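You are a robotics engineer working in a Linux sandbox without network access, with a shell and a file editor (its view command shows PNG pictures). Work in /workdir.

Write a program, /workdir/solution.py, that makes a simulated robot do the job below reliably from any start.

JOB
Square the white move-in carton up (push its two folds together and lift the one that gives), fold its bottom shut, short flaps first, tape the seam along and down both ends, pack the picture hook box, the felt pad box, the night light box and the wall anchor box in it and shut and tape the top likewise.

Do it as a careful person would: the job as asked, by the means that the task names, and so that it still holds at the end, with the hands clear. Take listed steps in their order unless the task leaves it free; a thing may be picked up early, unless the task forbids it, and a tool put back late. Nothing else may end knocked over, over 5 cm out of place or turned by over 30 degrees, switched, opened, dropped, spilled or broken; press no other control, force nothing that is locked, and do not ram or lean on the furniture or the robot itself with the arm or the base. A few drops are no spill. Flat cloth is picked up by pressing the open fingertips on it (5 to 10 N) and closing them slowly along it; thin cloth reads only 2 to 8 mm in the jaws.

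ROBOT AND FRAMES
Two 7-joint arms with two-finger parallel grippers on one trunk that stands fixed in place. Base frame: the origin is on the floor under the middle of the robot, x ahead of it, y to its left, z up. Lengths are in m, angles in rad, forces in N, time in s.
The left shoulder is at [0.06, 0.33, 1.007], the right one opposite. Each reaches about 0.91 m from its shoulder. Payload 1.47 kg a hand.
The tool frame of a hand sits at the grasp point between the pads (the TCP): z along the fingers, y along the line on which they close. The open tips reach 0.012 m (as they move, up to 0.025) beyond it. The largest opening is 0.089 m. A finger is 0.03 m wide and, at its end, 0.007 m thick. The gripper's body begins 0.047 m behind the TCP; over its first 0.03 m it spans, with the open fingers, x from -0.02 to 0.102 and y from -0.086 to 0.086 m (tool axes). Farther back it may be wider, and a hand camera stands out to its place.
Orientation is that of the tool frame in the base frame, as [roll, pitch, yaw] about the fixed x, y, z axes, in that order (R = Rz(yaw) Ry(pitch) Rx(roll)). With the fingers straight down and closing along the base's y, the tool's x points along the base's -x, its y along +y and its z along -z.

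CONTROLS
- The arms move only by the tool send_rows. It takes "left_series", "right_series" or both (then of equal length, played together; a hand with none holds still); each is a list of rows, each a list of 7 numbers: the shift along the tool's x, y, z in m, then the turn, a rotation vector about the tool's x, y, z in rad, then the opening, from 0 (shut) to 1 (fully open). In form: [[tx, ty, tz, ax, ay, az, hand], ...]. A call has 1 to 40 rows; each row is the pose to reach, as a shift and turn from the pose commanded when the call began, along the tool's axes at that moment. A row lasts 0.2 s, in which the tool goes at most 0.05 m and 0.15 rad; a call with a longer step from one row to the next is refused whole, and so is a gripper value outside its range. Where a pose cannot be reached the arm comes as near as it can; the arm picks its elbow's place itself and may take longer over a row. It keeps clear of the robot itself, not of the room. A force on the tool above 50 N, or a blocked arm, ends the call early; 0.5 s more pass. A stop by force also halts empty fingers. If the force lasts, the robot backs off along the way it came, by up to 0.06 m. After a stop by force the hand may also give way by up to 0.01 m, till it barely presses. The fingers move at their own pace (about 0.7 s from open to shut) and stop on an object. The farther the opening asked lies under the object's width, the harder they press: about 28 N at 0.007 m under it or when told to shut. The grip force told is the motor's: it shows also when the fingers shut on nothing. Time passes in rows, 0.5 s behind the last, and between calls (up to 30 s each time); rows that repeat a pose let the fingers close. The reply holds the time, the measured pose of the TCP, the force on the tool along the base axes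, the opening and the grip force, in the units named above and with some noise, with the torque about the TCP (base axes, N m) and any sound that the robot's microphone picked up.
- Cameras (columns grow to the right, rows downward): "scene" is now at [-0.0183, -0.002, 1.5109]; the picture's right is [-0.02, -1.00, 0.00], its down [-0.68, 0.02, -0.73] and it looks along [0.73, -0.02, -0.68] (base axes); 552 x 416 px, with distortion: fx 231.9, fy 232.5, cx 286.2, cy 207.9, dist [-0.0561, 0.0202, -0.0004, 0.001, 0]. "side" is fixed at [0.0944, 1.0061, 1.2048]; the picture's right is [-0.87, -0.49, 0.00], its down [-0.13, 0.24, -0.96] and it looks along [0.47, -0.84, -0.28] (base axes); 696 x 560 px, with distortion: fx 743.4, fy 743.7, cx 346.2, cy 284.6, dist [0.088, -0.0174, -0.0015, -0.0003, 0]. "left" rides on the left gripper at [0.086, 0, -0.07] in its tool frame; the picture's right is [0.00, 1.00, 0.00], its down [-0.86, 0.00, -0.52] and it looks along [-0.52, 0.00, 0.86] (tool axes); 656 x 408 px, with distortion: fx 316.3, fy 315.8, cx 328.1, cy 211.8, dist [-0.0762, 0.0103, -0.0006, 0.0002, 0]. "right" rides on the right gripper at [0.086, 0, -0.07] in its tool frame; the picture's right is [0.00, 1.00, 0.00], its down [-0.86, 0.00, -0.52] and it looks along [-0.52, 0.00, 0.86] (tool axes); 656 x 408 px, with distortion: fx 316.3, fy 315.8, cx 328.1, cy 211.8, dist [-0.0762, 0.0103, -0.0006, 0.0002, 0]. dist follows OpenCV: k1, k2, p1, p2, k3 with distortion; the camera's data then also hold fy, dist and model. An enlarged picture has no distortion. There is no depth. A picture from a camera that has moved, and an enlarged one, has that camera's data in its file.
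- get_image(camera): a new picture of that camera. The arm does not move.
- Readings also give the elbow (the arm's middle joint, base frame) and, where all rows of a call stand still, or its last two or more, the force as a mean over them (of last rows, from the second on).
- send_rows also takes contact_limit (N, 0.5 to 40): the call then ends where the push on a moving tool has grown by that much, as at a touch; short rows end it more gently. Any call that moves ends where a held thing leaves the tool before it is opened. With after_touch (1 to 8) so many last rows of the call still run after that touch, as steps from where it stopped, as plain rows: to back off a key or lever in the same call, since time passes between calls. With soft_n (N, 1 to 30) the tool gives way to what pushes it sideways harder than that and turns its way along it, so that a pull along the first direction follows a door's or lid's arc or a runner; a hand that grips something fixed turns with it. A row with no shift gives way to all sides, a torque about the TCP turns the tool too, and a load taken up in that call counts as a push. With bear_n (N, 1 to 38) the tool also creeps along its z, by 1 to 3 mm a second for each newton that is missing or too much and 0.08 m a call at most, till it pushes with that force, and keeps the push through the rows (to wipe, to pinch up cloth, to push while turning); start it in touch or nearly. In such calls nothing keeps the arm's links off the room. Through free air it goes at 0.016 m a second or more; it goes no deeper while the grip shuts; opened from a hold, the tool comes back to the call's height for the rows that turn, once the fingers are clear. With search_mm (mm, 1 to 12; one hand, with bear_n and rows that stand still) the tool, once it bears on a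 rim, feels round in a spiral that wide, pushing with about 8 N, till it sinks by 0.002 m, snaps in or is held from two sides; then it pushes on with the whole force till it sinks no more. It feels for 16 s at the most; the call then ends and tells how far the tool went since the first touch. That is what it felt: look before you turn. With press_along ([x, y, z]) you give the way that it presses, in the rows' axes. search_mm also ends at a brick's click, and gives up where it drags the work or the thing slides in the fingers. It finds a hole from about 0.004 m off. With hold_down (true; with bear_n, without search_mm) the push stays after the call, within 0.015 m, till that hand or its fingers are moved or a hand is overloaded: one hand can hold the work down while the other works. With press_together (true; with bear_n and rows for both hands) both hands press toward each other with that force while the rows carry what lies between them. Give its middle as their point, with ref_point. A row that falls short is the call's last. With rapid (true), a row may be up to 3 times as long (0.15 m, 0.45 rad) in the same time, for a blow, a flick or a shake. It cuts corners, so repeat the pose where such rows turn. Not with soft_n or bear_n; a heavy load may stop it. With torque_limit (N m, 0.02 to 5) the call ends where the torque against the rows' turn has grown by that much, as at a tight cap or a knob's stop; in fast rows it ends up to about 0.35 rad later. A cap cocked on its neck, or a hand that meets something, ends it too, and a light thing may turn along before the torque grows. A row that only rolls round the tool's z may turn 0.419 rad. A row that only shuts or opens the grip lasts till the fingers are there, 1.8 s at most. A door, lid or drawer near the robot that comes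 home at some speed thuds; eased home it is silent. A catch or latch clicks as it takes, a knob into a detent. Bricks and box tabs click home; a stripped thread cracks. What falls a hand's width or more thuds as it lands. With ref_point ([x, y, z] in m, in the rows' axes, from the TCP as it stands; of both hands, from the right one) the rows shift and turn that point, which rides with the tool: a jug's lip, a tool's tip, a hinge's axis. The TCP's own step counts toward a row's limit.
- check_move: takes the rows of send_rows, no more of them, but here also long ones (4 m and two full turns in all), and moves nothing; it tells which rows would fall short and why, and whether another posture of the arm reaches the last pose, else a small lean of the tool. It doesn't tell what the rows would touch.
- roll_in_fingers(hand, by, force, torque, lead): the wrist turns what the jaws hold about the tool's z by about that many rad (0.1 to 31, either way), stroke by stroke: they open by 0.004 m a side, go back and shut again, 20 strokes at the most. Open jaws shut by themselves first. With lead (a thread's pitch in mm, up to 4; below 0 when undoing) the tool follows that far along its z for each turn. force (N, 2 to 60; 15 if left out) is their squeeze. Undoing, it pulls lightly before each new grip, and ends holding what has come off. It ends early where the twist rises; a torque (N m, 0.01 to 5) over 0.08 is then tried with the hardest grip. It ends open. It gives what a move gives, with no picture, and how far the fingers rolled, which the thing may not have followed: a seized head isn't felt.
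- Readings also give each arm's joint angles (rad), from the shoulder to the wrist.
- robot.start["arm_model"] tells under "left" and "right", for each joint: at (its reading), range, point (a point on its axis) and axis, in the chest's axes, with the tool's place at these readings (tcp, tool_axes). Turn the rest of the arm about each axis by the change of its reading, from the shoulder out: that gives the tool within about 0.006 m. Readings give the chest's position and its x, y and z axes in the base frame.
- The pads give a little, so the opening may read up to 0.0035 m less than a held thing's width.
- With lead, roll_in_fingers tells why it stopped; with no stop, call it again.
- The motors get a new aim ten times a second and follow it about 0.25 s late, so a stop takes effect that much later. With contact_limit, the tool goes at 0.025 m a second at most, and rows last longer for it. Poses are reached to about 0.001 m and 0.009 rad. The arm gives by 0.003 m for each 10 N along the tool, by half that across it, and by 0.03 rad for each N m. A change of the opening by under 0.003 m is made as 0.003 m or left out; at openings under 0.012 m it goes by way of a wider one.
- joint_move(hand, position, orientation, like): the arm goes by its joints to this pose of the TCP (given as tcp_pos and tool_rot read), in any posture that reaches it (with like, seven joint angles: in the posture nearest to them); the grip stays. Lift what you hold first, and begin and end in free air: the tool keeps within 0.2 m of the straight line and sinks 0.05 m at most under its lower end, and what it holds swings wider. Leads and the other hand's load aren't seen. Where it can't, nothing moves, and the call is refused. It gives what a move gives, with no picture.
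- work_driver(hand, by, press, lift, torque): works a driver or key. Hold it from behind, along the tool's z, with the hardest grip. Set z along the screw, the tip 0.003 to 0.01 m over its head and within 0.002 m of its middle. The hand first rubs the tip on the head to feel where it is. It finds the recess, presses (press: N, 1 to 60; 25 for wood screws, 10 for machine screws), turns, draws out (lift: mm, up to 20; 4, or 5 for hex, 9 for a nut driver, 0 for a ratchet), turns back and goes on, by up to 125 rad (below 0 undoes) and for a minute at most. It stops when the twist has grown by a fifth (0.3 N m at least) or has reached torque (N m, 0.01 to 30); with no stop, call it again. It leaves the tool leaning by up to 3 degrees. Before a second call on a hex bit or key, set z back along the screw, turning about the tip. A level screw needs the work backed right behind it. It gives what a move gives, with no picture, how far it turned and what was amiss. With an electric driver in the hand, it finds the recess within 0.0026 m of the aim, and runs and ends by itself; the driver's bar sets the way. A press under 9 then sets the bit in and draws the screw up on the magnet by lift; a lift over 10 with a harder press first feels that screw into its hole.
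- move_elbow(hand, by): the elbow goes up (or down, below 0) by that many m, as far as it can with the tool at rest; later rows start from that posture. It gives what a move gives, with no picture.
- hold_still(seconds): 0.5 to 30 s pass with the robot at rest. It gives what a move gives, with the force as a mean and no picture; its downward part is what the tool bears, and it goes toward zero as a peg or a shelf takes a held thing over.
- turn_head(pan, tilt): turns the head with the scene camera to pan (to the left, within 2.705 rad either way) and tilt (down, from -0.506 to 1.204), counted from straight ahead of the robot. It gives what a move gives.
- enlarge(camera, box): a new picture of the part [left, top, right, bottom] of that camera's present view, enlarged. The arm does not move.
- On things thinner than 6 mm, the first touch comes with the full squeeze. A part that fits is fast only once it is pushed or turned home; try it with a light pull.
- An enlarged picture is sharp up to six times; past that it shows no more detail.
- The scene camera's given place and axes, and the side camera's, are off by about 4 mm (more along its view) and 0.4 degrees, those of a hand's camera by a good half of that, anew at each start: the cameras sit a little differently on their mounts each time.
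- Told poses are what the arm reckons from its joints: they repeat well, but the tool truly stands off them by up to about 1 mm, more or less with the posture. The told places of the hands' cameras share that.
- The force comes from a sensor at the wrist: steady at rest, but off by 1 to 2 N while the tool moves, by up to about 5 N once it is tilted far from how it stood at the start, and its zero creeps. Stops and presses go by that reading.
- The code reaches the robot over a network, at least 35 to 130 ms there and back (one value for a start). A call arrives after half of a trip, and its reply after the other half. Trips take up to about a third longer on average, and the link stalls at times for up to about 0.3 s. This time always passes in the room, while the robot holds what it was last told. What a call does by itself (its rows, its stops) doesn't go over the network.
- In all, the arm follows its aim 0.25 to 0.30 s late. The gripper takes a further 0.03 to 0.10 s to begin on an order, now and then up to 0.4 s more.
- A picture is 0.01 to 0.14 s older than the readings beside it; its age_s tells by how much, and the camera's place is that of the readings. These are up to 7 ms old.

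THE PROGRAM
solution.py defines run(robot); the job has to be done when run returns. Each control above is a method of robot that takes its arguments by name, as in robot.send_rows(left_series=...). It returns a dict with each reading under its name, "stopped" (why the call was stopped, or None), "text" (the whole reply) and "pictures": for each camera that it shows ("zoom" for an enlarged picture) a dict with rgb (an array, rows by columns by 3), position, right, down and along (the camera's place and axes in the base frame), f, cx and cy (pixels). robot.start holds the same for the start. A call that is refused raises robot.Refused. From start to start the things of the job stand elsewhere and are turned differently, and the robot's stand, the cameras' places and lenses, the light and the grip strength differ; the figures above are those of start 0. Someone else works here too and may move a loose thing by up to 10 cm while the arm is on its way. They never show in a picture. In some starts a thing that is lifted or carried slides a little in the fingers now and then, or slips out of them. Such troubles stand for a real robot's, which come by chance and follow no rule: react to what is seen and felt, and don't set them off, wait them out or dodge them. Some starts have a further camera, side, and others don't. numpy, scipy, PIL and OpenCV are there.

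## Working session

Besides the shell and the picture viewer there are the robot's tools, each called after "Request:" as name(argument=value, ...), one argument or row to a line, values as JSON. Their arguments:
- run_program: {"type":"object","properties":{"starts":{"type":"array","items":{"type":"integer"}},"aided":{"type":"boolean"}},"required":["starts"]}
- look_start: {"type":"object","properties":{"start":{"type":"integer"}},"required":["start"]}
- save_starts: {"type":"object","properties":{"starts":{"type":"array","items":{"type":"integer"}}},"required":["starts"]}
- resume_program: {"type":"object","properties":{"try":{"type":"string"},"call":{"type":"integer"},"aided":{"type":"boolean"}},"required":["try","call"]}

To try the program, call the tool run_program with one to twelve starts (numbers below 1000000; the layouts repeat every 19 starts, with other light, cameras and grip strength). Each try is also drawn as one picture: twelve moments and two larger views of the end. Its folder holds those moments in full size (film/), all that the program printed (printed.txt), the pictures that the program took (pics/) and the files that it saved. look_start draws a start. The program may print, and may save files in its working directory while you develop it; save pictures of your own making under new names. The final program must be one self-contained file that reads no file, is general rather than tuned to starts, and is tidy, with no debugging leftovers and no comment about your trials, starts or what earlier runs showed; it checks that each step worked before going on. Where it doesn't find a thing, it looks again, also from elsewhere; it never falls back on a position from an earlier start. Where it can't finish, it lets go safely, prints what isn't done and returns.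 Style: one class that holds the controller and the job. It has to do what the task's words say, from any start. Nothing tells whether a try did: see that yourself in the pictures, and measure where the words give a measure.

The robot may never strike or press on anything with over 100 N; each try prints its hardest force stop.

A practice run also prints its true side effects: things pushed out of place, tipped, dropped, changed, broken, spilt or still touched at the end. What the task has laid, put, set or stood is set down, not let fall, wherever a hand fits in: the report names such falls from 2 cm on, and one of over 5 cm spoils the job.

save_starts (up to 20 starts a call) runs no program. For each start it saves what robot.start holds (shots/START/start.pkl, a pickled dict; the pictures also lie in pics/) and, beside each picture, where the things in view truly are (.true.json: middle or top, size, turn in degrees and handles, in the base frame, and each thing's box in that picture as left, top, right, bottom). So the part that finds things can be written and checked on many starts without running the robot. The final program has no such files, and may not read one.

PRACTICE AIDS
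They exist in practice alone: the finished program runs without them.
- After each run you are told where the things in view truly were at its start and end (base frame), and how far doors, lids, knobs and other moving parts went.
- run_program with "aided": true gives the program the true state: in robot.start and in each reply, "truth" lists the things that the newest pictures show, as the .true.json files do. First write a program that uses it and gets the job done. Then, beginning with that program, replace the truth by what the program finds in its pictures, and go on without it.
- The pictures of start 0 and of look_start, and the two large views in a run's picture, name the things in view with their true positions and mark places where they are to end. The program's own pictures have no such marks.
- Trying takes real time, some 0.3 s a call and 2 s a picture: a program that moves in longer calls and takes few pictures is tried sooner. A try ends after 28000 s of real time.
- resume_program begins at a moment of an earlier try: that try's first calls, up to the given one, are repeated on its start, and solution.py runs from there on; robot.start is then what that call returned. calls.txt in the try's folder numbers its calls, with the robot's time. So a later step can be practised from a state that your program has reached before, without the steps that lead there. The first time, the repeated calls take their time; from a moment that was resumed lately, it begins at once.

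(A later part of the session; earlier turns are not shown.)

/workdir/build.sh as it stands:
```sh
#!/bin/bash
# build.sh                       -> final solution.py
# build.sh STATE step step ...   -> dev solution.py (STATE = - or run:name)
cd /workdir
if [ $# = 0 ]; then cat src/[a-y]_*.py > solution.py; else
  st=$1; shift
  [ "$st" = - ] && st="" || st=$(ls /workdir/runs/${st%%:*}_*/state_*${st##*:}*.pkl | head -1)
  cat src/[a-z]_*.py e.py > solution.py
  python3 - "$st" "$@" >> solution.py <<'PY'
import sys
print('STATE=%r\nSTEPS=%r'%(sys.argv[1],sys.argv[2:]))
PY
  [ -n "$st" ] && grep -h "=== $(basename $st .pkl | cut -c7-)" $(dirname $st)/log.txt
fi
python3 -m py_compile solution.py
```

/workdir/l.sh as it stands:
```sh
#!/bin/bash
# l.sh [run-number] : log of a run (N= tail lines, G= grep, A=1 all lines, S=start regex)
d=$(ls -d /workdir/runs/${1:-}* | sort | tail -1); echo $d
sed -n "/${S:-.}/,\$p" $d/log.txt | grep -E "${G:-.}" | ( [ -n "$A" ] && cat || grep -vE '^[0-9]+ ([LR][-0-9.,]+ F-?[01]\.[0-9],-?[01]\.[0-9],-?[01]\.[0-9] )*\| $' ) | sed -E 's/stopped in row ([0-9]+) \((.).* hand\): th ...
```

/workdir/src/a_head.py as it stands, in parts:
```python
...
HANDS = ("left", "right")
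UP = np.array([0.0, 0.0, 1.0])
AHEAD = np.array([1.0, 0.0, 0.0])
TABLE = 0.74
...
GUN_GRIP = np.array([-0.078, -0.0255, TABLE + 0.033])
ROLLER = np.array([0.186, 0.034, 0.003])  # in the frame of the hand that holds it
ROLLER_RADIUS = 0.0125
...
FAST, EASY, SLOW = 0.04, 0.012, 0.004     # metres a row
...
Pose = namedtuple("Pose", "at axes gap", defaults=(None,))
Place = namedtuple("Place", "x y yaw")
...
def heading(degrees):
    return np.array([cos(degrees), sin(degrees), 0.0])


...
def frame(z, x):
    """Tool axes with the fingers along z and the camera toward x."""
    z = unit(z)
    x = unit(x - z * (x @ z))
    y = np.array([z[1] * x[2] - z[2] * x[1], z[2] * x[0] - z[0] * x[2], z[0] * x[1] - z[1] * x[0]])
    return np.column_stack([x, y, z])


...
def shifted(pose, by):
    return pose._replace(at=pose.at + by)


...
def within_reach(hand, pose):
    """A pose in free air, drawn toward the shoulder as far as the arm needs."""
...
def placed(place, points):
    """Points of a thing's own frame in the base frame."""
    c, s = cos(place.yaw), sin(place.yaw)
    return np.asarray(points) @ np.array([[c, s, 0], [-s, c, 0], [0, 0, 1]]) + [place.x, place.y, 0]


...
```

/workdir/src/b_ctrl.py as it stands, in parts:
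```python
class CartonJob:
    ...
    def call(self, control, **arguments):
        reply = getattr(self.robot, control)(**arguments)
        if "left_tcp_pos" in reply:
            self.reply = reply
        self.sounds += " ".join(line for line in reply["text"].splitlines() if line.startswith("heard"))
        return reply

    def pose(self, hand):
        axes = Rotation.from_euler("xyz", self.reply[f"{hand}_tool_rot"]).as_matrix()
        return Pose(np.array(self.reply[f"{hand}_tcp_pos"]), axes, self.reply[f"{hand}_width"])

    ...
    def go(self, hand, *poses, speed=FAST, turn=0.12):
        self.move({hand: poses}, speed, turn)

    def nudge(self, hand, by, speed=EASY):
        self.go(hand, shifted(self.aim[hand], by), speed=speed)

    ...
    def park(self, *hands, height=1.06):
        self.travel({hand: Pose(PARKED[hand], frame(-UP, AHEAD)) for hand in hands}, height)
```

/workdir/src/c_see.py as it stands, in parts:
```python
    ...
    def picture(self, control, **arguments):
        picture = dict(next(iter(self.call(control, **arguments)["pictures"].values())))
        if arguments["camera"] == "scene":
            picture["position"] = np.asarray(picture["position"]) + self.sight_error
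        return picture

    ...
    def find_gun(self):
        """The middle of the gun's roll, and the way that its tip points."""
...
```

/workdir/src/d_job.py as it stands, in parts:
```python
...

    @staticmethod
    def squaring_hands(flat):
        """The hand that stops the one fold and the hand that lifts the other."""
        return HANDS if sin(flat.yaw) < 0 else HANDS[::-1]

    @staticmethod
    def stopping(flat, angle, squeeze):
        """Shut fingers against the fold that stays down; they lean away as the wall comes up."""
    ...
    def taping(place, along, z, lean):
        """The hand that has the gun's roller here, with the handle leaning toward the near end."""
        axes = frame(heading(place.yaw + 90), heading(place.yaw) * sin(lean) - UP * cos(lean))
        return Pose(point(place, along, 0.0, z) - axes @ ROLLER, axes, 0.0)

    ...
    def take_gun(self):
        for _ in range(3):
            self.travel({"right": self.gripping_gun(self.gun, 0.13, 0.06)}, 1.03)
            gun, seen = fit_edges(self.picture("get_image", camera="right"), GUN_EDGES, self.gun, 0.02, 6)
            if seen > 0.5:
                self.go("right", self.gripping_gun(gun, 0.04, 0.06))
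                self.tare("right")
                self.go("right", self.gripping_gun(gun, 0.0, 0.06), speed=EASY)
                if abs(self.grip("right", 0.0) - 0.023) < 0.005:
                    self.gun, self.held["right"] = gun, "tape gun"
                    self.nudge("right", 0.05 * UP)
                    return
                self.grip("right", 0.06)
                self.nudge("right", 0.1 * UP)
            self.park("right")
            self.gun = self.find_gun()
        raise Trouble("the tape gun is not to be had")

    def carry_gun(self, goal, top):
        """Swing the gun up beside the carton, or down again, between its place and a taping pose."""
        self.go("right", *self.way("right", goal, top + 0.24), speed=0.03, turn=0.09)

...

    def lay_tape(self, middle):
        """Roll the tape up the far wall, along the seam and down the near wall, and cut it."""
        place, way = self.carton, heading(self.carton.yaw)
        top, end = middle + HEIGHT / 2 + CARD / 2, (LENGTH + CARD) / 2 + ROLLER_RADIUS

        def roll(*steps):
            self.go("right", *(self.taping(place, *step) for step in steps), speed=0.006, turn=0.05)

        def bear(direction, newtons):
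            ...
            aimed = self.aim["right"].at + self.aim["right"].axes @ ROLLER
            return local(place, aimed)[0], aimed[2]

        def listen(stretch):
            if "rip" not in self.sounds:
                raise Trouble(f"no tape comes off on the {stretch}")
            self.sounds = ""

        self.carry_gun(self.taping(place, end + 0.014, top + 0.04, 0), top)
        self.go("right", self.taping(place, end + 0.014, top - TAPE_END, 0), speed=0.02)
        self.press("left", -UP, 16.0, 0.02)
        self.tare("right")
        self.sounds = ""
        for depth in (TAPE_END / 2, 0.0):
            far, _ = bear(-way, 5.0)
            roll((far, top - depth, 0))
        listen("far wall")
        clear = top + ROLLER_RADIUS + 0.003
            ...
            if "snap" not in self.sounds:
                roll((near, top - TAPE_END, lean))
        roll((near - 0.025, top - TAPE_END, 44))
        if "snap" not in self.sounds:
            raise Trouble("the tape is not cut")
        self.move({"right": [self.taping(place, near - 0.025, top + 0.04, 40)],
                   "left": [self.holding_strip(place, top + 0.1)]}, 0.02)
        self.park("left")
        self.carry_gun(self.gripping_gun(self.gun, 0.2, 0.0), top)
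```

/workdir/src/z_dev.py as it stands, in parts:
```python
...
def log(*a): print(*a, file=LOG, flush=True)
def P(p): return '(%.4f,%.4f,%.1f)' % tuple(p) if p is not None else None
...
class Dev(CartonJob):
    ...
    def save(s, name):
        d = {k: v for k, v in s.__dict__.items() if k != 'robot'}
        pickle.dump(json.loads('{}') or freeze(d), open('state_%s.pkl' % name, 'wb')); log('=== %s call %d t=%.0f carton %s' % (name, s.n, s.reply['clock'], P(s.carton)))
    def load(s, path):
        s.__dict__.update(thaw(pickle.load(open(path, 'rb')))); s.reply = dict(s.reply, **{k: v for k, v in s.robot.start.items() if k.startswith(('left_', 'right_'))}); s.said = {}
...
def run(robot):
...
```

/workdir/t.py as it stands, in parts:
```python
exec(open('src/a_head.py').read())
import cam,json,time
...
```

Request:
run_program(
  starts=[0,1,2,3,4,5],
  aided=true,
)

```text
start 0: the program ran to its end; ended at 39 s after 18 calls; force stops 0; side effects: mk gun is still touched; picture: runs/049_start0/film.png
truly, at the start (base frame, m): white move-in carton middle [0.69, -0.23, 0.742], turned -90.0 degrees; picture hook box middle [0.805, 0.281, 0.766], turned -172.0 degrees; white move-in carton inside top [0.645, -0.23, 0.818], turned -90.0 degrees; felt pad box middle [0.69, 0.264, 0.763], turned -172.0 degrees; night light box middle [0.82, 0.182, 0.768], turned -172.0 degrees; wall anchor box middle [0.705, 0.165, 0.765], turned -172.0 degrees; white move-in carton left bottom flap middle [0.605, -0.195, 0.748], turned to 0.0 degrees (shut 90.0, open 0.0); white move-in carton front bottom flap middle [0.601, -0.23, 0.742], turned to 0.0 degrees (shut 90.0, open 0.0); white move-in carton back bottom flap middle [0.601, -0.38, 0.751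], turned to 0.0 degrees (shut 90.0, open 0.0); white move-in carton right bottom flap middle [0.605, -0.415, 0.744], turned to -0.0 degrees (shut 90.0, open 0.0); white move-in carton left wall middle [0.69, -0.195, 0.748], turned to 2.0 degrees (shut 90.0, open 0.0); white move-in carton back wall middle [0.69, -0.38, 0.751], turned to 178.0 degrees (shut 90.0, open 0.0); white move-in carton left top flap middle [0.775, -0.195, 0.748], turned to 0.0 degrees (shut 90.0, open 0.0); white move-in carton front top flap middle [0.779, -0.23, 0.742], turned to 0.0 degrees (shut 90.0, open 0.0); white move-in carton back top flap middle [0.779, -0.38, 0.751], turned to 0.0 degrees (shut 90.0, open 0.0); spares board middle [0.755, 0.223, 0.744], turned -172.0 degrees
truly, at the end (base frame, m): white move-in carton middle [0.69, -0.23, 0.742], turned -90.0 degrees; picture hook box middle [0.805, 0.281, 0.766], turned -172.0 degrees; white move-in carton inside top [0.645, -0.23, 0.818], turned -90.0 degrees; felt pad box middle [0.69, 0.264, 0.763], turned -172.0 degrees; night light box middle [0.82, 0.182, 0.768], turned -172.0 degrees; wall anchor box middle [0.705, 0.165, 0.765], turned -172.0 degrees; red tape gun middle [0.668, -0.343, 1.141], turned 153.0 degrees; white move-in carton back wall middle [0.69, -0.38, 0.751], turned to 178.0 degrees (shut 90.0, open 0.0); white move-in carton back top flap middle [0.779, -0.38, 0.751], turned to 0.0 degrees (shut 90.0, open 0.0); white move-in carton back bottom flap middle [0.601, -0.38, 0.751], turned to 0.0 degrees (shut 90.0, open 0.0); white move-in carton right bottom flap middle [0.605, -0.415, 0.744], turned to -0.0 degrees (shut 90.0, open 0.0); white move-in carton front top flap middle [0.779, -0.23, 0.742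], turned to 0.0 degrees (shut 90.0, open 0.0); white move-in carton left wall middle [0.69, -0.195, 0.748], turned to 2.0 degrees (shut 90.0, open 0.0); white move-in carton left top flap middle [0.775, -0.195, 0.748], turned to 0.0 degrees (shut 90.0, open 0.0); white move-in carton front bottom flap middle [0.601, -0.23, 0.742], turned to 0.0 degrees (shut 90.0, open 0.0)
truly, parts that move: white move-in carton left bottom flap turns from 90 (shut) to 0 (open) degrees: 0 at the start, 0 to 0 on the way, 0 at the end; white move-in carton front bottom flap turns from 90 (shut) to 0 (open) degrees: 0 at the start, 0 to 0 on the way, 0 at the end; white move-in carton back bottom flap turns from 90 (shut) to 0 (open) degrees: 0 at the start, 0 to 0 on the way, 0 at the end; white move-in carton right bottom flap turns from 90 (shut) to 0 (open) degrees: -0 at the start, -0 to -0 on the way, -0 at the end; white move-in carton left wall turns from 90 (shut) to 0 (open) degrees: 2 at the start, 2 to 2 on the way, 2 at the end; white move-in carton back wall turns from 90 (shut) to 0 (open) degrees: 178 at the start, 178 to 178 on the way, 178 at the end; white move-in carton left top flap turns from 90 (shut) to 0 (open) degrees: 0 at the start, 0 to 0 on the way, 0 at the end; white move-in carton front top flap turns from 90 (shut) to 0 (open) degrees: 0 at the start, 0 to 0 on the way, 0 at the end

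start 1: the program ran to its end; ended at 39 s after 17 calls; force stops 0; side effects: mk gun is still touched; picture: runs/049_start1/film.png
truly, at the start (base frame, m): picture hook box middle [0.652, 0.213, 0.766], turned -79.0 degrees; white move-in carton inside top [0.545, -0.23, 0.818], turned -90.0 degrees; felt pad box middle [0.674, 0.099, 0.763], turned -79.0 degrees; night light box middle [0.75, 0.233, 0.768], turned -79.0 degrees; wall anchor box middle [0.772, 0.119, 0.765], turned -79.0 degrees; white move-in carton left bottom flap middle [0.505, -0.195, 0.748], turned to 0.0 degrees (shut 90.0, open 0.0); white move-in carton front bottom flap middle [0.501, -0.23, 0.742], turned to 0.0 degrees (shut 90.0, open 0.0); white move-in carton left wall middle [0.59, -0.195, 0.748], turned to 2.0 degrees (shut 90.0, open 0.0); white move-in carton back bottom flap middle [0.501, -0.38, 0.751], turned to 0.0 degrees (shut 90.0, open 0.0); white move-in carton right bottom flap middle [0.505, -0.415, 0.744], turned to -0.0 degrees (shut 90.0, open 0.0); white move-in carton back wall middle [0.59, -0.38, 0.751], turned to 178.0 degrees (shut 90.0, open 0.0); white move-in carton left top flap middle [0.675, -0.195, 0.748], turned to 0.0 degrees (shut 90.0, open 0.0); white move-in carton front top flap middle [0.679, -0.23, 0.742], turned to 0.0 degrees (shut 90.0, open 0.0); white move-in carton right wall middle [0.59, -0.415, 0.744], turned to 2.0 degrees (shut 90.0, open 0.0); white move-in carton back top flap middle [0.679, -0.38, 0.751], turned to 0.0 degrees (shut 90.0, open 0.0); white move-in carton right top flap middle [0.675, -0.415, 0.744], turned to -0.0 degrees (shut 90.0, open 0.0)
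truly, at the end (base frame, m): picture hook box middle [0.652, 0.213, 0.766], turned -79.0 degrees; white move-in carton inside top [0.545, -0.23, 0.818], turned -90.0 degrees; felt pad box middle [0.674, 0.099, 0.763], turned -79.0 degrees; night light box middle [0.75, 0.233, 0.768], turned -79.0 degrees; wall anchor box middle [0.772, 0.119, 0.765], turned -79.0 degrees; red tape gun middle [0.63, -0.351, 1.146], turned 152.0 degrees; white move-in carton back top flap middle [0.679, -0.38, 0.751], turned to 0.0 degrees (shut 90.0, open 0.0); white move-in carton back wall middle [0.59, -0.38, 0.751], turned to 178.0 degrees (shut 90.0, open 0.0); white move-in carton right top flap middle [0.675, -0.415, 0.744], turned to -0.0 degrees (shut 90.0, open 0.0); white move-in carton right wall middle [0.59, -0.415, 0.744], turned to 2.0 degrees (shut 90.0, open 0.0); carton leaflet middle [0.9, -0.23, 0.873], turned -90.0 degrees; white move-in carton front top flap middle [0.679, -0.23, 0.742], turned to 0.0 degrees (shut 90.0, open 0.0); white move-in carton back bottom flap middle [0.501, -0.38, 0.751], turned to 0.0 degrees (shut 90.0, open 0.0); white move-in carton left top flap middle [0.675, -0.195, 0.748], turned to 0.0 degrees (shut 90.0, open 0.0); white move-in carton right bottom flap middle [0.505, -0.415, 0.744], turned to -0.0 degrees (shut 90.0, open 0.0)
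truly, parts that move: white move-in carton left bottom flap turns from 90 (shut) to 0 (open) degrees: 0 at the start, 0 to 0 on the way, 0 at the end; white move-in carton front bottom flap turns from 90 (shut) to 0 (open) degrees: 0 at the start, 0 to 0 on the way, 0 at the end; white move-in carton left wall turns from 90 (shut) to 0 (open) degrees: 2 at the start, 2 to 2 on the way, 2 at the end; white move-in carton back bottom flap turns from 90 (shut) to 0 (open) degrees: 0 at the start, 0 to 0 on the way, 0 at the end; white move-in carton right bottom flap turns from 90 (shut) to 0 (open) degrees: -0 at the start, -0 to -0 on the way, -0 at the end; white move-in carton back wall turns from 90 (shut) to 0 (open) degrees: 178 at the start, 178 to 178 on the way, 178 at the end; white move-in carton left top flap turns from 90 (shut) to 0 (open) degrees: 0 at the start, 0 to 0 on the way, 0 at the end; white move-in carton front top flap turns from 90 (shut) to 0 (open) degrees: 0 at the start, 0 to 0 on the way, 0 at the end

start 2: the program ran to its end; ended at 41 s after 17 calls; force stops 0; side effects: mk gun is still touched; picture: runs/049_start2/film.png
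truly, at the start (base frame, m): white move-in carton middle [0.688, -0.151, 0.742], turned -96.0 degrees; picture hook box middle [0.672, 0.096, 0.766], turned 56.0 degrees; white move-in carton inside top [0.644, -0.146, 0.818], turned -96.0 degrees; felt pad box middle [0.738, 0.192, 0.763], turned 56.0 degrees; night light box middle [0.59, 0.153, 0.768], turned 56.0 degrees; wall anchor box middle [0.655, 0.248, 0.765], turned 56.0 degrees; white move-in carton back bottom flap middle [0.583, -0.29, 0.751], turned to 0.0 degrees (shut 90.0, open 0.0); white move-in carton front bottom flap middle [0.6, -0.141, 0.742], turned to 0.0 degrees (shut 90.0, open 0.0); white move-in carton left bottom flap middle [0.608, -0.106, 0.748], turned to 0.0 degrees (shut 90.0, open 0.0); white move-in carton right bottom flap middle [0.583, -0.325, 0.744], turned to -0.0 degrees (shut 90.0, open 0.0); white move-in carton back wall middle [0.671, -0.3, 0.751], turned to 178.0 degrees (shut 90.0, open 0.0); spares board middle [0.664, 0.172, 0.744], turned 56.0 degrees; white move-in carton left wall middle [0.692, -0.116, 0.748], turned to 2.0 degrees (shut 90.0, open 0.0)
truly, at the end (base frame, m): white move-in carton middle [0.688, -0.151, 0.742], turned -96.0 degrees; picture hook box middle [0.672, 0.096, 0.766], turned 56.0 degrees; white move-in carton inside top [0.644, -0.146, 0.818], turned -96.0 degrees; felt pad box middle [0.738, 0.192, 0.763], turned 56.0 degrees; night light box middle [0.59, 0.153, 0.768], turned 56.0 degrees; wall anchor box middle [0.655, 0.248, 0.765], turned 56.0 degrees; red tape gun middle [0.658, -0.357, 1.142], turned 154.0 degrees; white move-in carton back wall middle [0.671, -0.3, 0.751], turned to 178.0 degrees (shut 90.0,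 open 0.0); white move-in carton back top flap middle [0.76, -0.31, 0.751], turned to 0.0 degrees (shut 90.0, open 0.0); white move-in carton back bottom flap middle [0.583, -0.29, 0.751], turned to 0.0 degrees (shut 90.0, open 0.0); white move-in carton right bottom flap middle [0.583, -0.325, 0.744], turned to -0.0 degrees (shut 90.0, open 0.0)
truly, parts that move: white move-in carton back bottom flap turns from 90 (shut) to 0 (open) degrees: 0 at the start, 0 to 0 on the way, 0 at the end; white move-in carton front bottom flap turns from 90 (shut) to 0 (open) degrees: 0 at the start, 0 to 0 on the way, 0 at the end; white move-in carton left bottom flap turns from 90 (shut) to 0 (open) degrees: 0 at the start, 0 to 0 on the way, 0 at the end; white move-in carton right bottom flap turns from 90 (shut) to 0 (open) degrees: -0 at the start, -0 to -0 on the way, -0 at the end; white move-in carton back wall turns from 90 (shut) to 0 (open) degrees: 178 at the start, 178 to 178 on the way, 178 at the end; white move-in carton left wall turns from 90 (shut) to 0 (open) degrees: 2 at the start, 2 to 2 on the way, 2 at the end; white move-in carton back top flap turns from 90 (shut) to 0 (open) degrees: 0 at the start, 0 to 0 on the way, 0 at the end; white move-in carton right wall turns from 90 (shut) to 0 (open) degrees: 2 at the start, 2 to 2 on the way, 2 at the end

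start 3: the program ran to its end; ended at 44 s after 17 calls; force stops 0; side effects: mk gun is still touched; picture: runs/049_start3/film.png
truly, at the start (base frame, m): white move-in carton middle [0.597, -0.313, 0.742], turned -79.0 degrees; picture hook box middle [0.651, 0.128, 0.766], turned -91.0 degrees; white move-in carton inside top [0.553, -0.321, 0.818], turned -79.0 degrees; felt pad box middle [0.649, 0.012, 0.763], turned -91.0 degrees; night light box middle [0.751, 0.126, 0.768], turned -91.0 degrees; wall anchor box middle [0.749, 0.01, 0.765], turned -91.0 degrees; white move-in carton front bottom flap middle [0.509, -0.33, 0.742], turned to 0.0 degrees (shut 90.0, open 0.0); white move-in carton back bottom flap middle [0.538, -0.477, 0.751], turned to 0.0 degrees (shut 90.0, open 0.0); white move-in carton left bottom flap middle [0.507, -0.295, 0.748], turned to 0.0 degrees (shut 90.0, open 0.0); white move-in carton right bottom flap middle [0.548, -0.511, 0.744], turned to -0.0 degrees (shut 90.0, open 0.0); white move-in carton back wall middle [0.625, -0.46, 0.751], turned to 178.0 degrees (shut 90.0, open 0.0); white move-in carton left wall middle [0.59, -0.279, 0.748], turned to 2.0 degrees (shut 90.0, open 0.0); white move-in carton right wall middle [0.632, -0.495, 0.744], turned to 2.0 degrees (shut 90.0, open 0.0); white move-in carton left top flap middle [0.673, -0.263, 0.748], turned to 0.0 degrees (shut 90.0, open 0.0); white move-in carton front top flap middle [0.684, -0.296, 0.742], turned to 0.0 degrees (shut 90.0, open 0.0); white move-in carton back top flap middle [0.712, -0.443, 0.751], turned to 0.0 degrees (shut 90.0, open 0.0)
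truly, at the end (base frame, m): white move-in carton middle [0.597, -0.313, 0.742], turned -79.0 degrees; picture hook box middle [0.651, 0.128, 0.766], turned -91.0 degrees; white move-in carton inside top [0.553, -0.321, 0.818], turned -79.0 degrees; felt pad box middle [0.649, 0.012, 0.763], turned -91.0 degrees; night light box middle [0.751, 0.126, 0.768], turned -91.0 degrees; wall anchor box middle [0.749, 0.01, 0.765], turned -91.0 degrees; red tape gun middle [0.666, -0.374, 1.141], turned 152.0 degrees; white move-in carton back top flap middle [0.712, -0.443, 0.751], turned to 0.0 degrees (shut 90.0, open 0.0); white move-in carton back wall middle [0.625, -0.46, 0.751], turned to 178.0 degrees (shut 90.0, open 0.0); white move-in carton right top flap middle [0.715, -0.479, 0.744], turned to -0.0 degrees (shut 90.0, open 0.0); white move-in carton front top flap middle [0.684, -0.296, 0.742], turned to 0.0 degrees (shut 90.0, open 0.0); white move-in carton left top flap middle [0.673, -0.263, 0.748], turned to 0.0 degrees (shut 90.0, open 0.0); white move-in carton right wall middle [0.632, -0.495, 0.744], turned to 2.0 degrees (shut 90.0, open 0.0); white move-in carton left wall middle [0.59, -0.279, 0.748], turned to 2.0 degrees (shut 90.0, open 0.0)
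truly, parts that move: white move-in carton front bottom flap turns from 90 (shut) to 0 (open) degrees: 0 at the start, 0 to 0 on the way, 0 at the end; white move-in carton back bottom flap turns from 90 (shut) to 0 (open) degrees: 0 at the start, 0 to 0 on the way, 0 at the end; white move-in carton left bottom flap turns from 90 (shut) to 0 (open) degrees: 0 at the start, 0 to 0 on the way, 0 at the end; white move-in carton right bottom flap turns from 90 (shut) to 0 (open) degrees: -0 at the start, -0 to -0 on the way, -0 at the end; white move-in carton back wall turns from 90 (shut) to 0 (open) degrees: 178 at the start, 178 to 178 on the way, 178 at the end; white move-in carton left wall turns from 90 (shut) to 0 (open) degrees: 2 at the start, 2 to 2 on the way, 2 at the end; white move-in carton right wall turns from 90 (shut) to 0 (open) degrees: 2 at the start, 2 to 2 on the way, 2 at the end; white move-in carton left top flap turns from 90 (shut) to 0 (open) degrees: 0 at the start, 0 to 0 on the way, 0 at the end

start 4: the program ran to its end; ended at 39 s after 17 calls; force stops 0; side effects: mk gun is still touched; picture: runs/049_start4/film.png
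truly, at the start (base frame, m): white move-in carton middle [0.628, -0.256, 0.742], turned -120.0 degrees; picture hook box middle [0.729, 0.182, 0.766], turned 109.0 degrees; white move-in carton inside top [0.59, -0.234, 0.818], turned -120.0 degrees; felt pad box middle [0.691, 0.292, 0.763], turned 109.0 degrees; night light box middle [0.635, 0.149, 0.768], turned 109.0 degrees; wall anchor box middle [0.596, 0.258, 0.765], turned 109.0 degrees; white move-in carton back bottom flap middle [0.476, -0.342, 0.751], turned to 0.0 degrees (shut 90.0, open 0.0); white move-in carton front bottom flap middle [0.552, -0.212, 0.742], turned to 0.0 degrees (shut 90.0, open 0.0); white move-in carton left bottom flap middle [0.573, -0.183, 0.748], turned to 0.0 degrees (shut 90.0, open 0.0); white move-in carton right bottom flap middle [0.462, -0.374, 0.744], turned to -0.0 degrees (shut 90.0, open 0.0); white move-in carton back wall middle [0.553, -0.386, 0.751], turned to 178.0 degrees (shut 90.0, open 0.0); white move-in carton left wall middle [0.646, -0.226, 0.748], turned to 2.0 degrees (shut 90.0, open 0.0); white move-in carton back top flap middle [0.63, -0.431, 0.751], turned to 0.0 degrees (shut 90.0, open 0.0)
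truly, at the end (base frame, m): white move-in carton middle [0.628, -0.256, 0.742], turned -120.0 degrees; picture hook box middle [0.729, 0.182, 0.766], turned 109.0 degrees; white move-in carton inside top [0.59, -0.234, 0.818], turned -120.0 degrees; felt pad box middle [0.691, 0.292, 0.763], turned 109.0 degrees; night light box middle [0.635, 0.149, 0.768], turned 109.0 degrees; wall anchor box middle [0.596, 0.258, 0.765], turned 109.0 degrees; red tape gun middle [0.629, -0.336, 1.145], turned 151.0 degrees; white move-in carton back top flap middle [0.63, -0.431, 0.751], turned to 0.0 degrees (shut 90.0, open 0.0); white move-in carton front top flap middle [0.705, -0.301, 0.742], turned to 0.0 degrees (shut 90.0, open 0.0); white move-in carton left top flap middle [0.72, -0.269, 0.748], turned to 0.0 degrees (shut 90.0, open 0.0); white move-in carton back wall middle [0.553, -0.386, 0.751], turned to 178.0 degrees (shut 90.0, open 0.0); white move-in carton left wall middle [0.646, -0.226, 0.748], turned to 2.0 degrees (shut 90.0, open 0.0)
truly, parts that move: white move-in carton back bottom flap turns from 90 (shut) to 0 (open) degrees: 0 at the start, 0 to 0 on the way, 0 at the end; white move-in carton front bottom flap turns from 90 (shut) to 0 (open) degrees: 0 at the start, 0 to 0 on the way, 0 at the end; white move-in carton left bottom flap turns from 90 (shut) to 0 (open) degrees: 0 at the start, 0 to 0 on the way, 0 at the end; white move-in carton right bottom flap turns from 90 (shut) to 0 (open) degrees: -0 at the start, -0 to -0 on the way, -0 at the end; white move-in carton back wall turns from 90 (shut) to 0 (open) degrees: 178 at the start, 178 to 178 on the way, 178 at the end; white move-in carton left wall turns from 90 (shut) to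 0 (open) degrees: 2 at the start, 2 to 2 on the way, 2 at the end; white move-in carton back top flap turns from 90 (shut) to 0 (open) degrees: 0 at the start, 0 to 0 on the way, 0 at the end; white move-in carton front top flap turns from 90 (shut) to 0 (open) degrees: 0 at the start, 0 to 0 on the way, 0 at the end

start 5: the program ran to its end; ended at 41 s after 18 calls; force stops 0; side effects: mk gun is still touched; picture: runs/049_start5/film.png
truly, at the start (base frame, m): picture hook box middle [0.794, 0.209, 0.766], turned -127.0 degrees; white move-in carton inside top [0.591, -0.152, 0.818], turned -87.0 degrees; felt pad box middle [0.724, 0.117, 0.763], turned -127.0 degrees; night light box middle [0.874, 0.149, 0.768], turned -127.0 degrees; wall anchor box middle [0.804, 0.056, 0.765], turned -127.0 degrees; white move-in carton back bottom flap middle [0.554, -0.304, 0.751], turned to 0.0 degrees (shut 90.0, open 0.0); white move-in carton right bottom flap middle [0.559, -0.339, 0.744], turned to -0.0 degrees (shut 90.0, open 0.0); white move-in carton front bottom flap middle [0.547, -0.154, 0.742], turned to 0.0 degrees (shut 90.0, open 0.0); white move-in carton left bottom flap middle [0.549, -0.119, 0.748], turned to 0.0 degrees (shut 90.0, open 0.0); white move-in carton back wall middle [0.643, -0.3, 0.751], turned to 178.0 degrees (shut 90.0, open 0.0); white move-in carton right wall middle [0.644, -0.335, 0.744], turned to 2.0 degrees (shut 90.0, open 0.0); white move-in carton left wall middle [0.634, -0.115, 0.748], turned to 2.0 degrees (shut 90.0, open 0.0)
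truly, at the end (base frame, m): picture hook box middle [0.794, 0.209, 0.766], turned -127.0 degrees; white move-in carton inside top [0.591, -0.152, 0.818], turned -87.0 degrees; felt pad box middle [0.724, 0.117, 0.763], turned -127.0 degrees; night light box middle [0.874, 0.149, 0.768], turned -127.0 degrees; wall anchor box middle [0.804, 0.056, 0.765], turned -127.0 degrees; red tape gun middle [0.666, -0.345, 1.129], turned 126.0 degrees; white move-in carton back top flap middle [0.731, -0.295, 0.751], turned to 0.0 degrees (shut 90.0, open 0.0); white move-in carton right top flap middle [0.729, -0.33, 0.744], turned to -0.0 degrees (shut 90.0, open 0.0); white move-in carton back wall middle [0.643, -0.3, 0.751], turned to 178.0 degrees (shut 90.0, open 0.0); white move-in carton right wall middle [0.644, -0.335, 0.744], turned to 2.0 degrees (shut 90.0, open 0.0); white move-in carton right bottom flap middle [0.559, -0.339, 0.744], turned to -0.0 degrees (shut 90.0, open 0.0); white move-in carton back bottom flap middle [0.554, -0.304, 0.751], turned to 0.0 degrees (shut 90.0, open 0.0)
truly, parts that move: white move-in carton back bottom flap turns from 90 (shut) to 0 (open) degrees: 0 at the start, 0 to 0 on the way, 0 at the end; white move-in carton right bottom flap turns from 90 (shut) to 0 (open) degrees: -0 at the start, -0 to -0 on the way, -0 at the end; white move-in carton front bottom flap turns from 90 (shut) to 0 (open) degrees: 0 at the start, 0 to 0 on the way, 0 at the end; white move-in carton left bottom flap turns from 90 (shut) to 0 (open) degrees: 0 at the start, 0 to 0 on the way, 0 at the end; white move-in carton back wall turns from 90 (shut) to 0 (open) degrees: 178 at the start, 178 to 178 on the way, 178 at the end; white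 move-in carton right wall turns from 90 (shut) to 0 (open) degrees: 2 at the start, 2 to 2 on the way, 2 at the end; white move-in carton left wall turns from 90 (shut) to 0 (open) degrees: 2 at the start, 2 to 2 on the way, 2 at the end; white move-in carton right top flap turns from 90 (shut) to 0 (open) degrees: -0 at the start, -0 to -0 on the way, -0 at the end
```

```bash
cd /workdir; for r in 049 050 051 052 053 054; do G='TRY|File' W=200 ./l.sh $r; done
```

```text
/workdir/runs/049_start5
TRY lifted [ 0.048 -0.018  0.016] ang 16 w0.0219 f21 t25
TRY up [ 0.049 -0.018  0.027] ang 31 w0.0219 f21 t35
TRY right hand out of reach, approached as far as the arm can: row 1 (row 1: joint 7 at its end (1 is at the shoulder); short by 0.006 m and 0.07 rad) [ 0.05  -0.017  0.027] ang 32 w0.0219 f21 t41





ls: cannot access '/workdir/runs/050*': No such file or directory
sed: can't read /log.txt: No such file or directory
ls: cannot access '/workdir/runs/051*': No such file or directory
sed: can't read /log.txt: No such file or directory
ls: cannot access '/workdir/runs/052*': No such file or directory
sed: can't read /log.txt: No such file or directory
ls: cannot access '/workdir/runs/053*': No such file or directory
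sed: can't read /log.txt: No such file or directory
ls: cannot access '/workdir/runs/054*': No such file or directory
sed: can't read /log.txt: No such file or directory
```

```bash
cd /workdir; cat > a.sh <<'E'
#!/bin/bash
# a.sh [run-number] : l.sh for every start of a run
n=${1:-$(ls /workdir/runs | sort | tail -1 | cut -c1-3)}
for d in $(ls /workdir/runs | grep "^$n" | sort -V); do d2=/workdir/runs/$d; echo "## $d"
sed -n "/${S:-.}/,\$p" $d2/log.txt | grep -E "${G:-.}" | ( [ -n "$A" ] && cat || grep -vE '^[0-9]+ ([LR][-0-9.,]+ F-?[01]\.[0-9],-?[01]\.[0-9],-?[01]\.[0-9] )*\| $' ) | sed -E 's/stopped in row ([0-9]+) \((.).* hand\): the held thing left.*measured one/LEFT-TOOL \2/' | cut -c1-${W:-230} | tail -${N:-100}; done
E
chmod +x a.sh; G='TRY' W=170 ./a.sh
```

```text
## 049_start0
TRY lifted [ 0.043 -0.017  0.007] ang 1 w0.0220 f28 t24
TRY up [ 0.046 -0.018  0.005] ang 1 w0.0220 f28 t34
TRY right hand out of reach, approached as far as the arm can: row 22 (row 22: joint 7 at its end (1 is at the shoulder); short by 0.006 m and 0.07 rad) [ 0.043 -0.019  0
## 049_start1
TRY lifted [ 0.04  -0.016  0.003] ang -1 w0.0221 f28 t24
TRY up [ 0.04  -0.017  0.004] ang 0 w0.0221 f28 t34
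TRY right hand out of reach, approached as far as the arm can: row 23 (row 23: joint 7 at its end (1 is at the shoulder); short by 0.007 m and 0.07 rad) [ 0.04  -0.017  0
## 049_start2
TRY lifted [ 0.046 -0.018  0.006] ang 1 w0.0220 f28 t24
TRY up [ 0.045 -0.016  0.008] ang 1 w0.0220 f28 t36
TRY right hand out of reach, approached as far as the arm can: row 21 (row 21: joint 7 at its end (1 is at the shoulder); short by 0.007 m and 0.07 rad) [ 0.045 -0.017  0
## 049_start3
TRY lifted [ 0.041 -0.017  0.009] ang 3 w0.0221 f26 t27
TRY up [ 0.043 -0.019  0.007] ang 4 w0.0221 f25 t38
TRY right hand out of reach, approached as far as the arm can: row 23 (row 23: joint 7 at its end (1 is at the shoulder); short by 0.006 m and 0.052 rad) [ 0.041 -0.018  
## 049_start4
TRY lifted [ 0.043 -0.017  0.006] ang 1 w0.0220 f28 t24
TRY up [ 0.044 -0.017  0.006] ang 1 w0.0220 f28 t34
TRY right hand out of reach, approached as far as the arm can: row 22 (row 22: joint 7 at its end (1 is at the shoulder); short by 0.007 m and 0.087 rad) [ 0.043 -0.017  
## 049_start5
TRY lifted [ 0.048 -0.018  0.016] ang 16 w0.0219 f21 t25
TRY up [ 0.049 -0.018  0.027] ang 31 w0.0219 f21 t35
TRY right hand out of reach, approached as far as the arm can: row 1 (row 1: joint 7 at its end (1 is at the shoulder); short by 0.006 m and 0.07 rad) [ 0.05  -0.017  0.0
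```

```bash
cd /workdir; ls runs/049_start0/pics | head -30; python3 - <<'E'
import pickle,numpy as np,glob,json
from PIL import Image
d=pickle.load(open('runs/048_start0/state_2_lay_tape.pkl','rb')); print(d['reply']['right_wrist_torque'], d['reply']['right_ft_force'])
ims=[]
for s in range(6):
    f=sorted(glob.glob(f'runs/049_start{s}/pics/*scene.png'))[-1]
    ims.append(np.array(Image.open(f).convert('RGB').crop((130,60,530,300)).resize((520,312))))
Image.fromarray(np.vstack([np.hstack(ims[:3]),np.hstack(ims[3:])])).save('v/a.png')
for s in range(19):
    g=[t for f in glob.glob(f'shots/{s}/pics/*.true.json') for t in (lambda j:j if isinstance(j,list) else j.get('things',[]))(json.load(open(f))) if 'gun' in t['name']]
    print(s,[(t['centre'],t['yaw']) for t in g][:1],end='; ')
E
```

```text
000_left.json
000_left.png
000_right.json
000_right.png
000_scene.json
000_scene.png
000_side.json
000_side.png
010_scene.json
010_scene.png
011_zoom.json
011_zoom.png
013_right.json
013_right.png
[-0.08, 0.29, 0.0] [0.0, 0.1, -4.9]
0 []; 1 []; 2 []; 3 []; 4 []; 5 []; 6 []; 7 []; 8 []; 9 [([0.586, -0.562, 0.769], 7.0)]; 10 []; 11 []; 12 [([0.62, -0.625, 0.769], 0.0)]; 13 []; 14 []; 15 []; 16 []; 17 []; 18 []; 
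```

View /workdir/v/a.png

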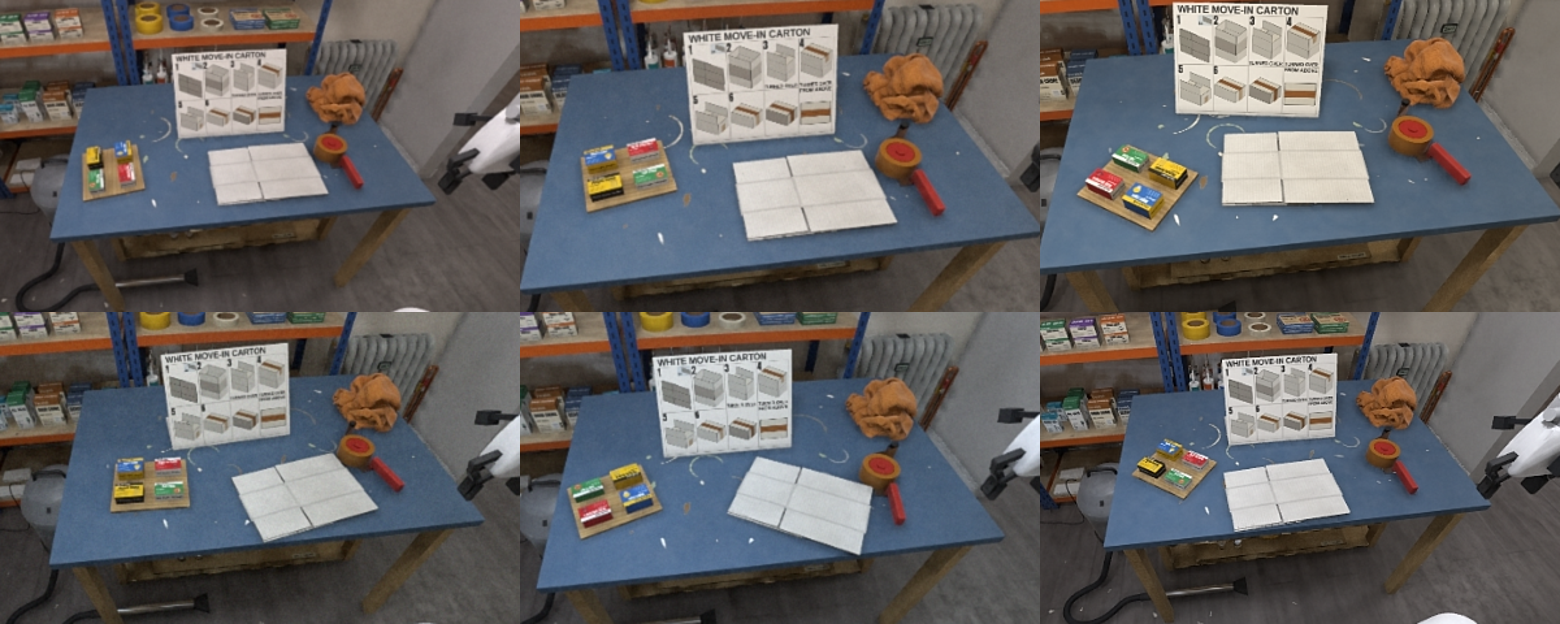

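```bash
cd /workdir
python3 - <<'E'
p='src/a_head.py'; s=open(p).read()
s=s.replace("ROLLER = np","GUN_RIM = np.array([0.106, -0.069, TABLE + 0.001])   # what it leans on when it is tilted\nROLLER = np",1)
open(p,'w').write(s)
p='src/d_job.py'; s=open(p).read()
i=s.index("    @staticmethod\n    def gripping_gun"); k=s.index("    @staticmethod\n    def taping")
s=s[:i]+'''    @staticmethod
    def gripping_gun(gun, height, gap, tilt=0.0):
        turn = Rotation.from_rotvec(heading(gun.yaw) * math.radians(tilt)).as_matrix()
        grip, rim = placed(gun, [GUN_GRIP, GUN_RIM])
        return Pose(rim + turn @ (grip - rim) + height * UP, turn @ frame(-UP, heading(gun.yaw)), gap)

'''+s[k:]
s=s.replace('''                    self.nudge("right", 0.05 * UP)
                    return''','''                    return''')
i=s.index("    def carry_gun"); k=s.index("    def lay_tape")
s=s[:i]+'''    def gun_way(self, top):
        """From the table to hanging beside the carton. Lifted level, the gun would sag in the jaws."""
        poses = [self.gripping_gun(self.gun, height, 0.0, tilt)
                 for height, tilt in ((0.0, 0), (0.0, 15), (0.0, 30), (0.0, 45), (0.1, 65))]
        hanging = self.taping(self.carton, 0.0, top + 0.06, 0)
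        hanging.at[:2] = poses[-1].at[:2] - 0.08 * AHEAD[:2]
        return poses[:1] + [within_reach("right", pose) for pose in poses[1:] + [hanging]]

    def put_gun_back(self, top):
        *low, raised, hanging = self.gun_way(top)
        self.go("right", hanging, raised, shifted(low[-1], 0.02 * UP), speed=0.03, turn=0.09)
        self.held["right"] = None
        self.go("right", *low[::-1], speed=EASY, turn=0.07)
        self.grip("right", 0.06)
        self.nudge("right", 0.12 * UP, FAST)

'''+s[k:]
s=s.replace('''        self.carry_gun(self.taping(place, end + 0.014, top + 0.04, 0), top)
''','''        self.go("right", *self.gun_way(top), self.taping(place, end + 0.014, top + 0.04, 0), speed=0.03, turn=0.09)
''').replace('''        self.carry_gun(self.gripping_gun(self.gun, 0.2, 0.0), top)
''','')
open(p,'w').write(s)
E
cat > e.py <<'E'
def inhand(j):
    t=[v for k,v in j.cur.items() if 'gun' in k]
    if not t: return None
    p=j.pose('right'); c=p.axes.T@(np.array(t[0]['centre'])-p.at); h=p.axes.T@(np.array(t[0]['centre'])-t[0]['handles'][0])
    return '%s ang %.0f w%.4f f%.0f t%.0f'%(np.round(c,3), math.degrees(math.atan2(h[2],h[0])), p.gap, j.reply['right_finger_force'], j.reply['clock'])
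def exp(j):
    j.park(*HANDS,height=1.0); j.call("turn_head", pan=-0.12, tilt=0.87); j.gun=j.find_gun(); j.carton=Place(0.58,-0.15,-24)
    for k in range(3):
        j.take_gun(); log('TRY held',inhand(j),P(j.gun)); j.picture('get_image',camera='right')
        w=j.gun_way(.918)
        j.go('right',*w[:4],speed=.03,turn=.09); log('TRY tilted',inhand(j))
        j.go('right',*w[4:],j.taping(j.carton,0.13,0.96,0),speed=.03,turn=.09); log('TRY up',inhand(j)); j.picture('get_image',camera='right')
        j.go('right',j.taping(j.carton,-0.15,0.96,40),speed=.03,turn=.09)
        j.put_gun_back(.918)
E
./build.sh - 'exp(j)'
```

```text
(no output)
```

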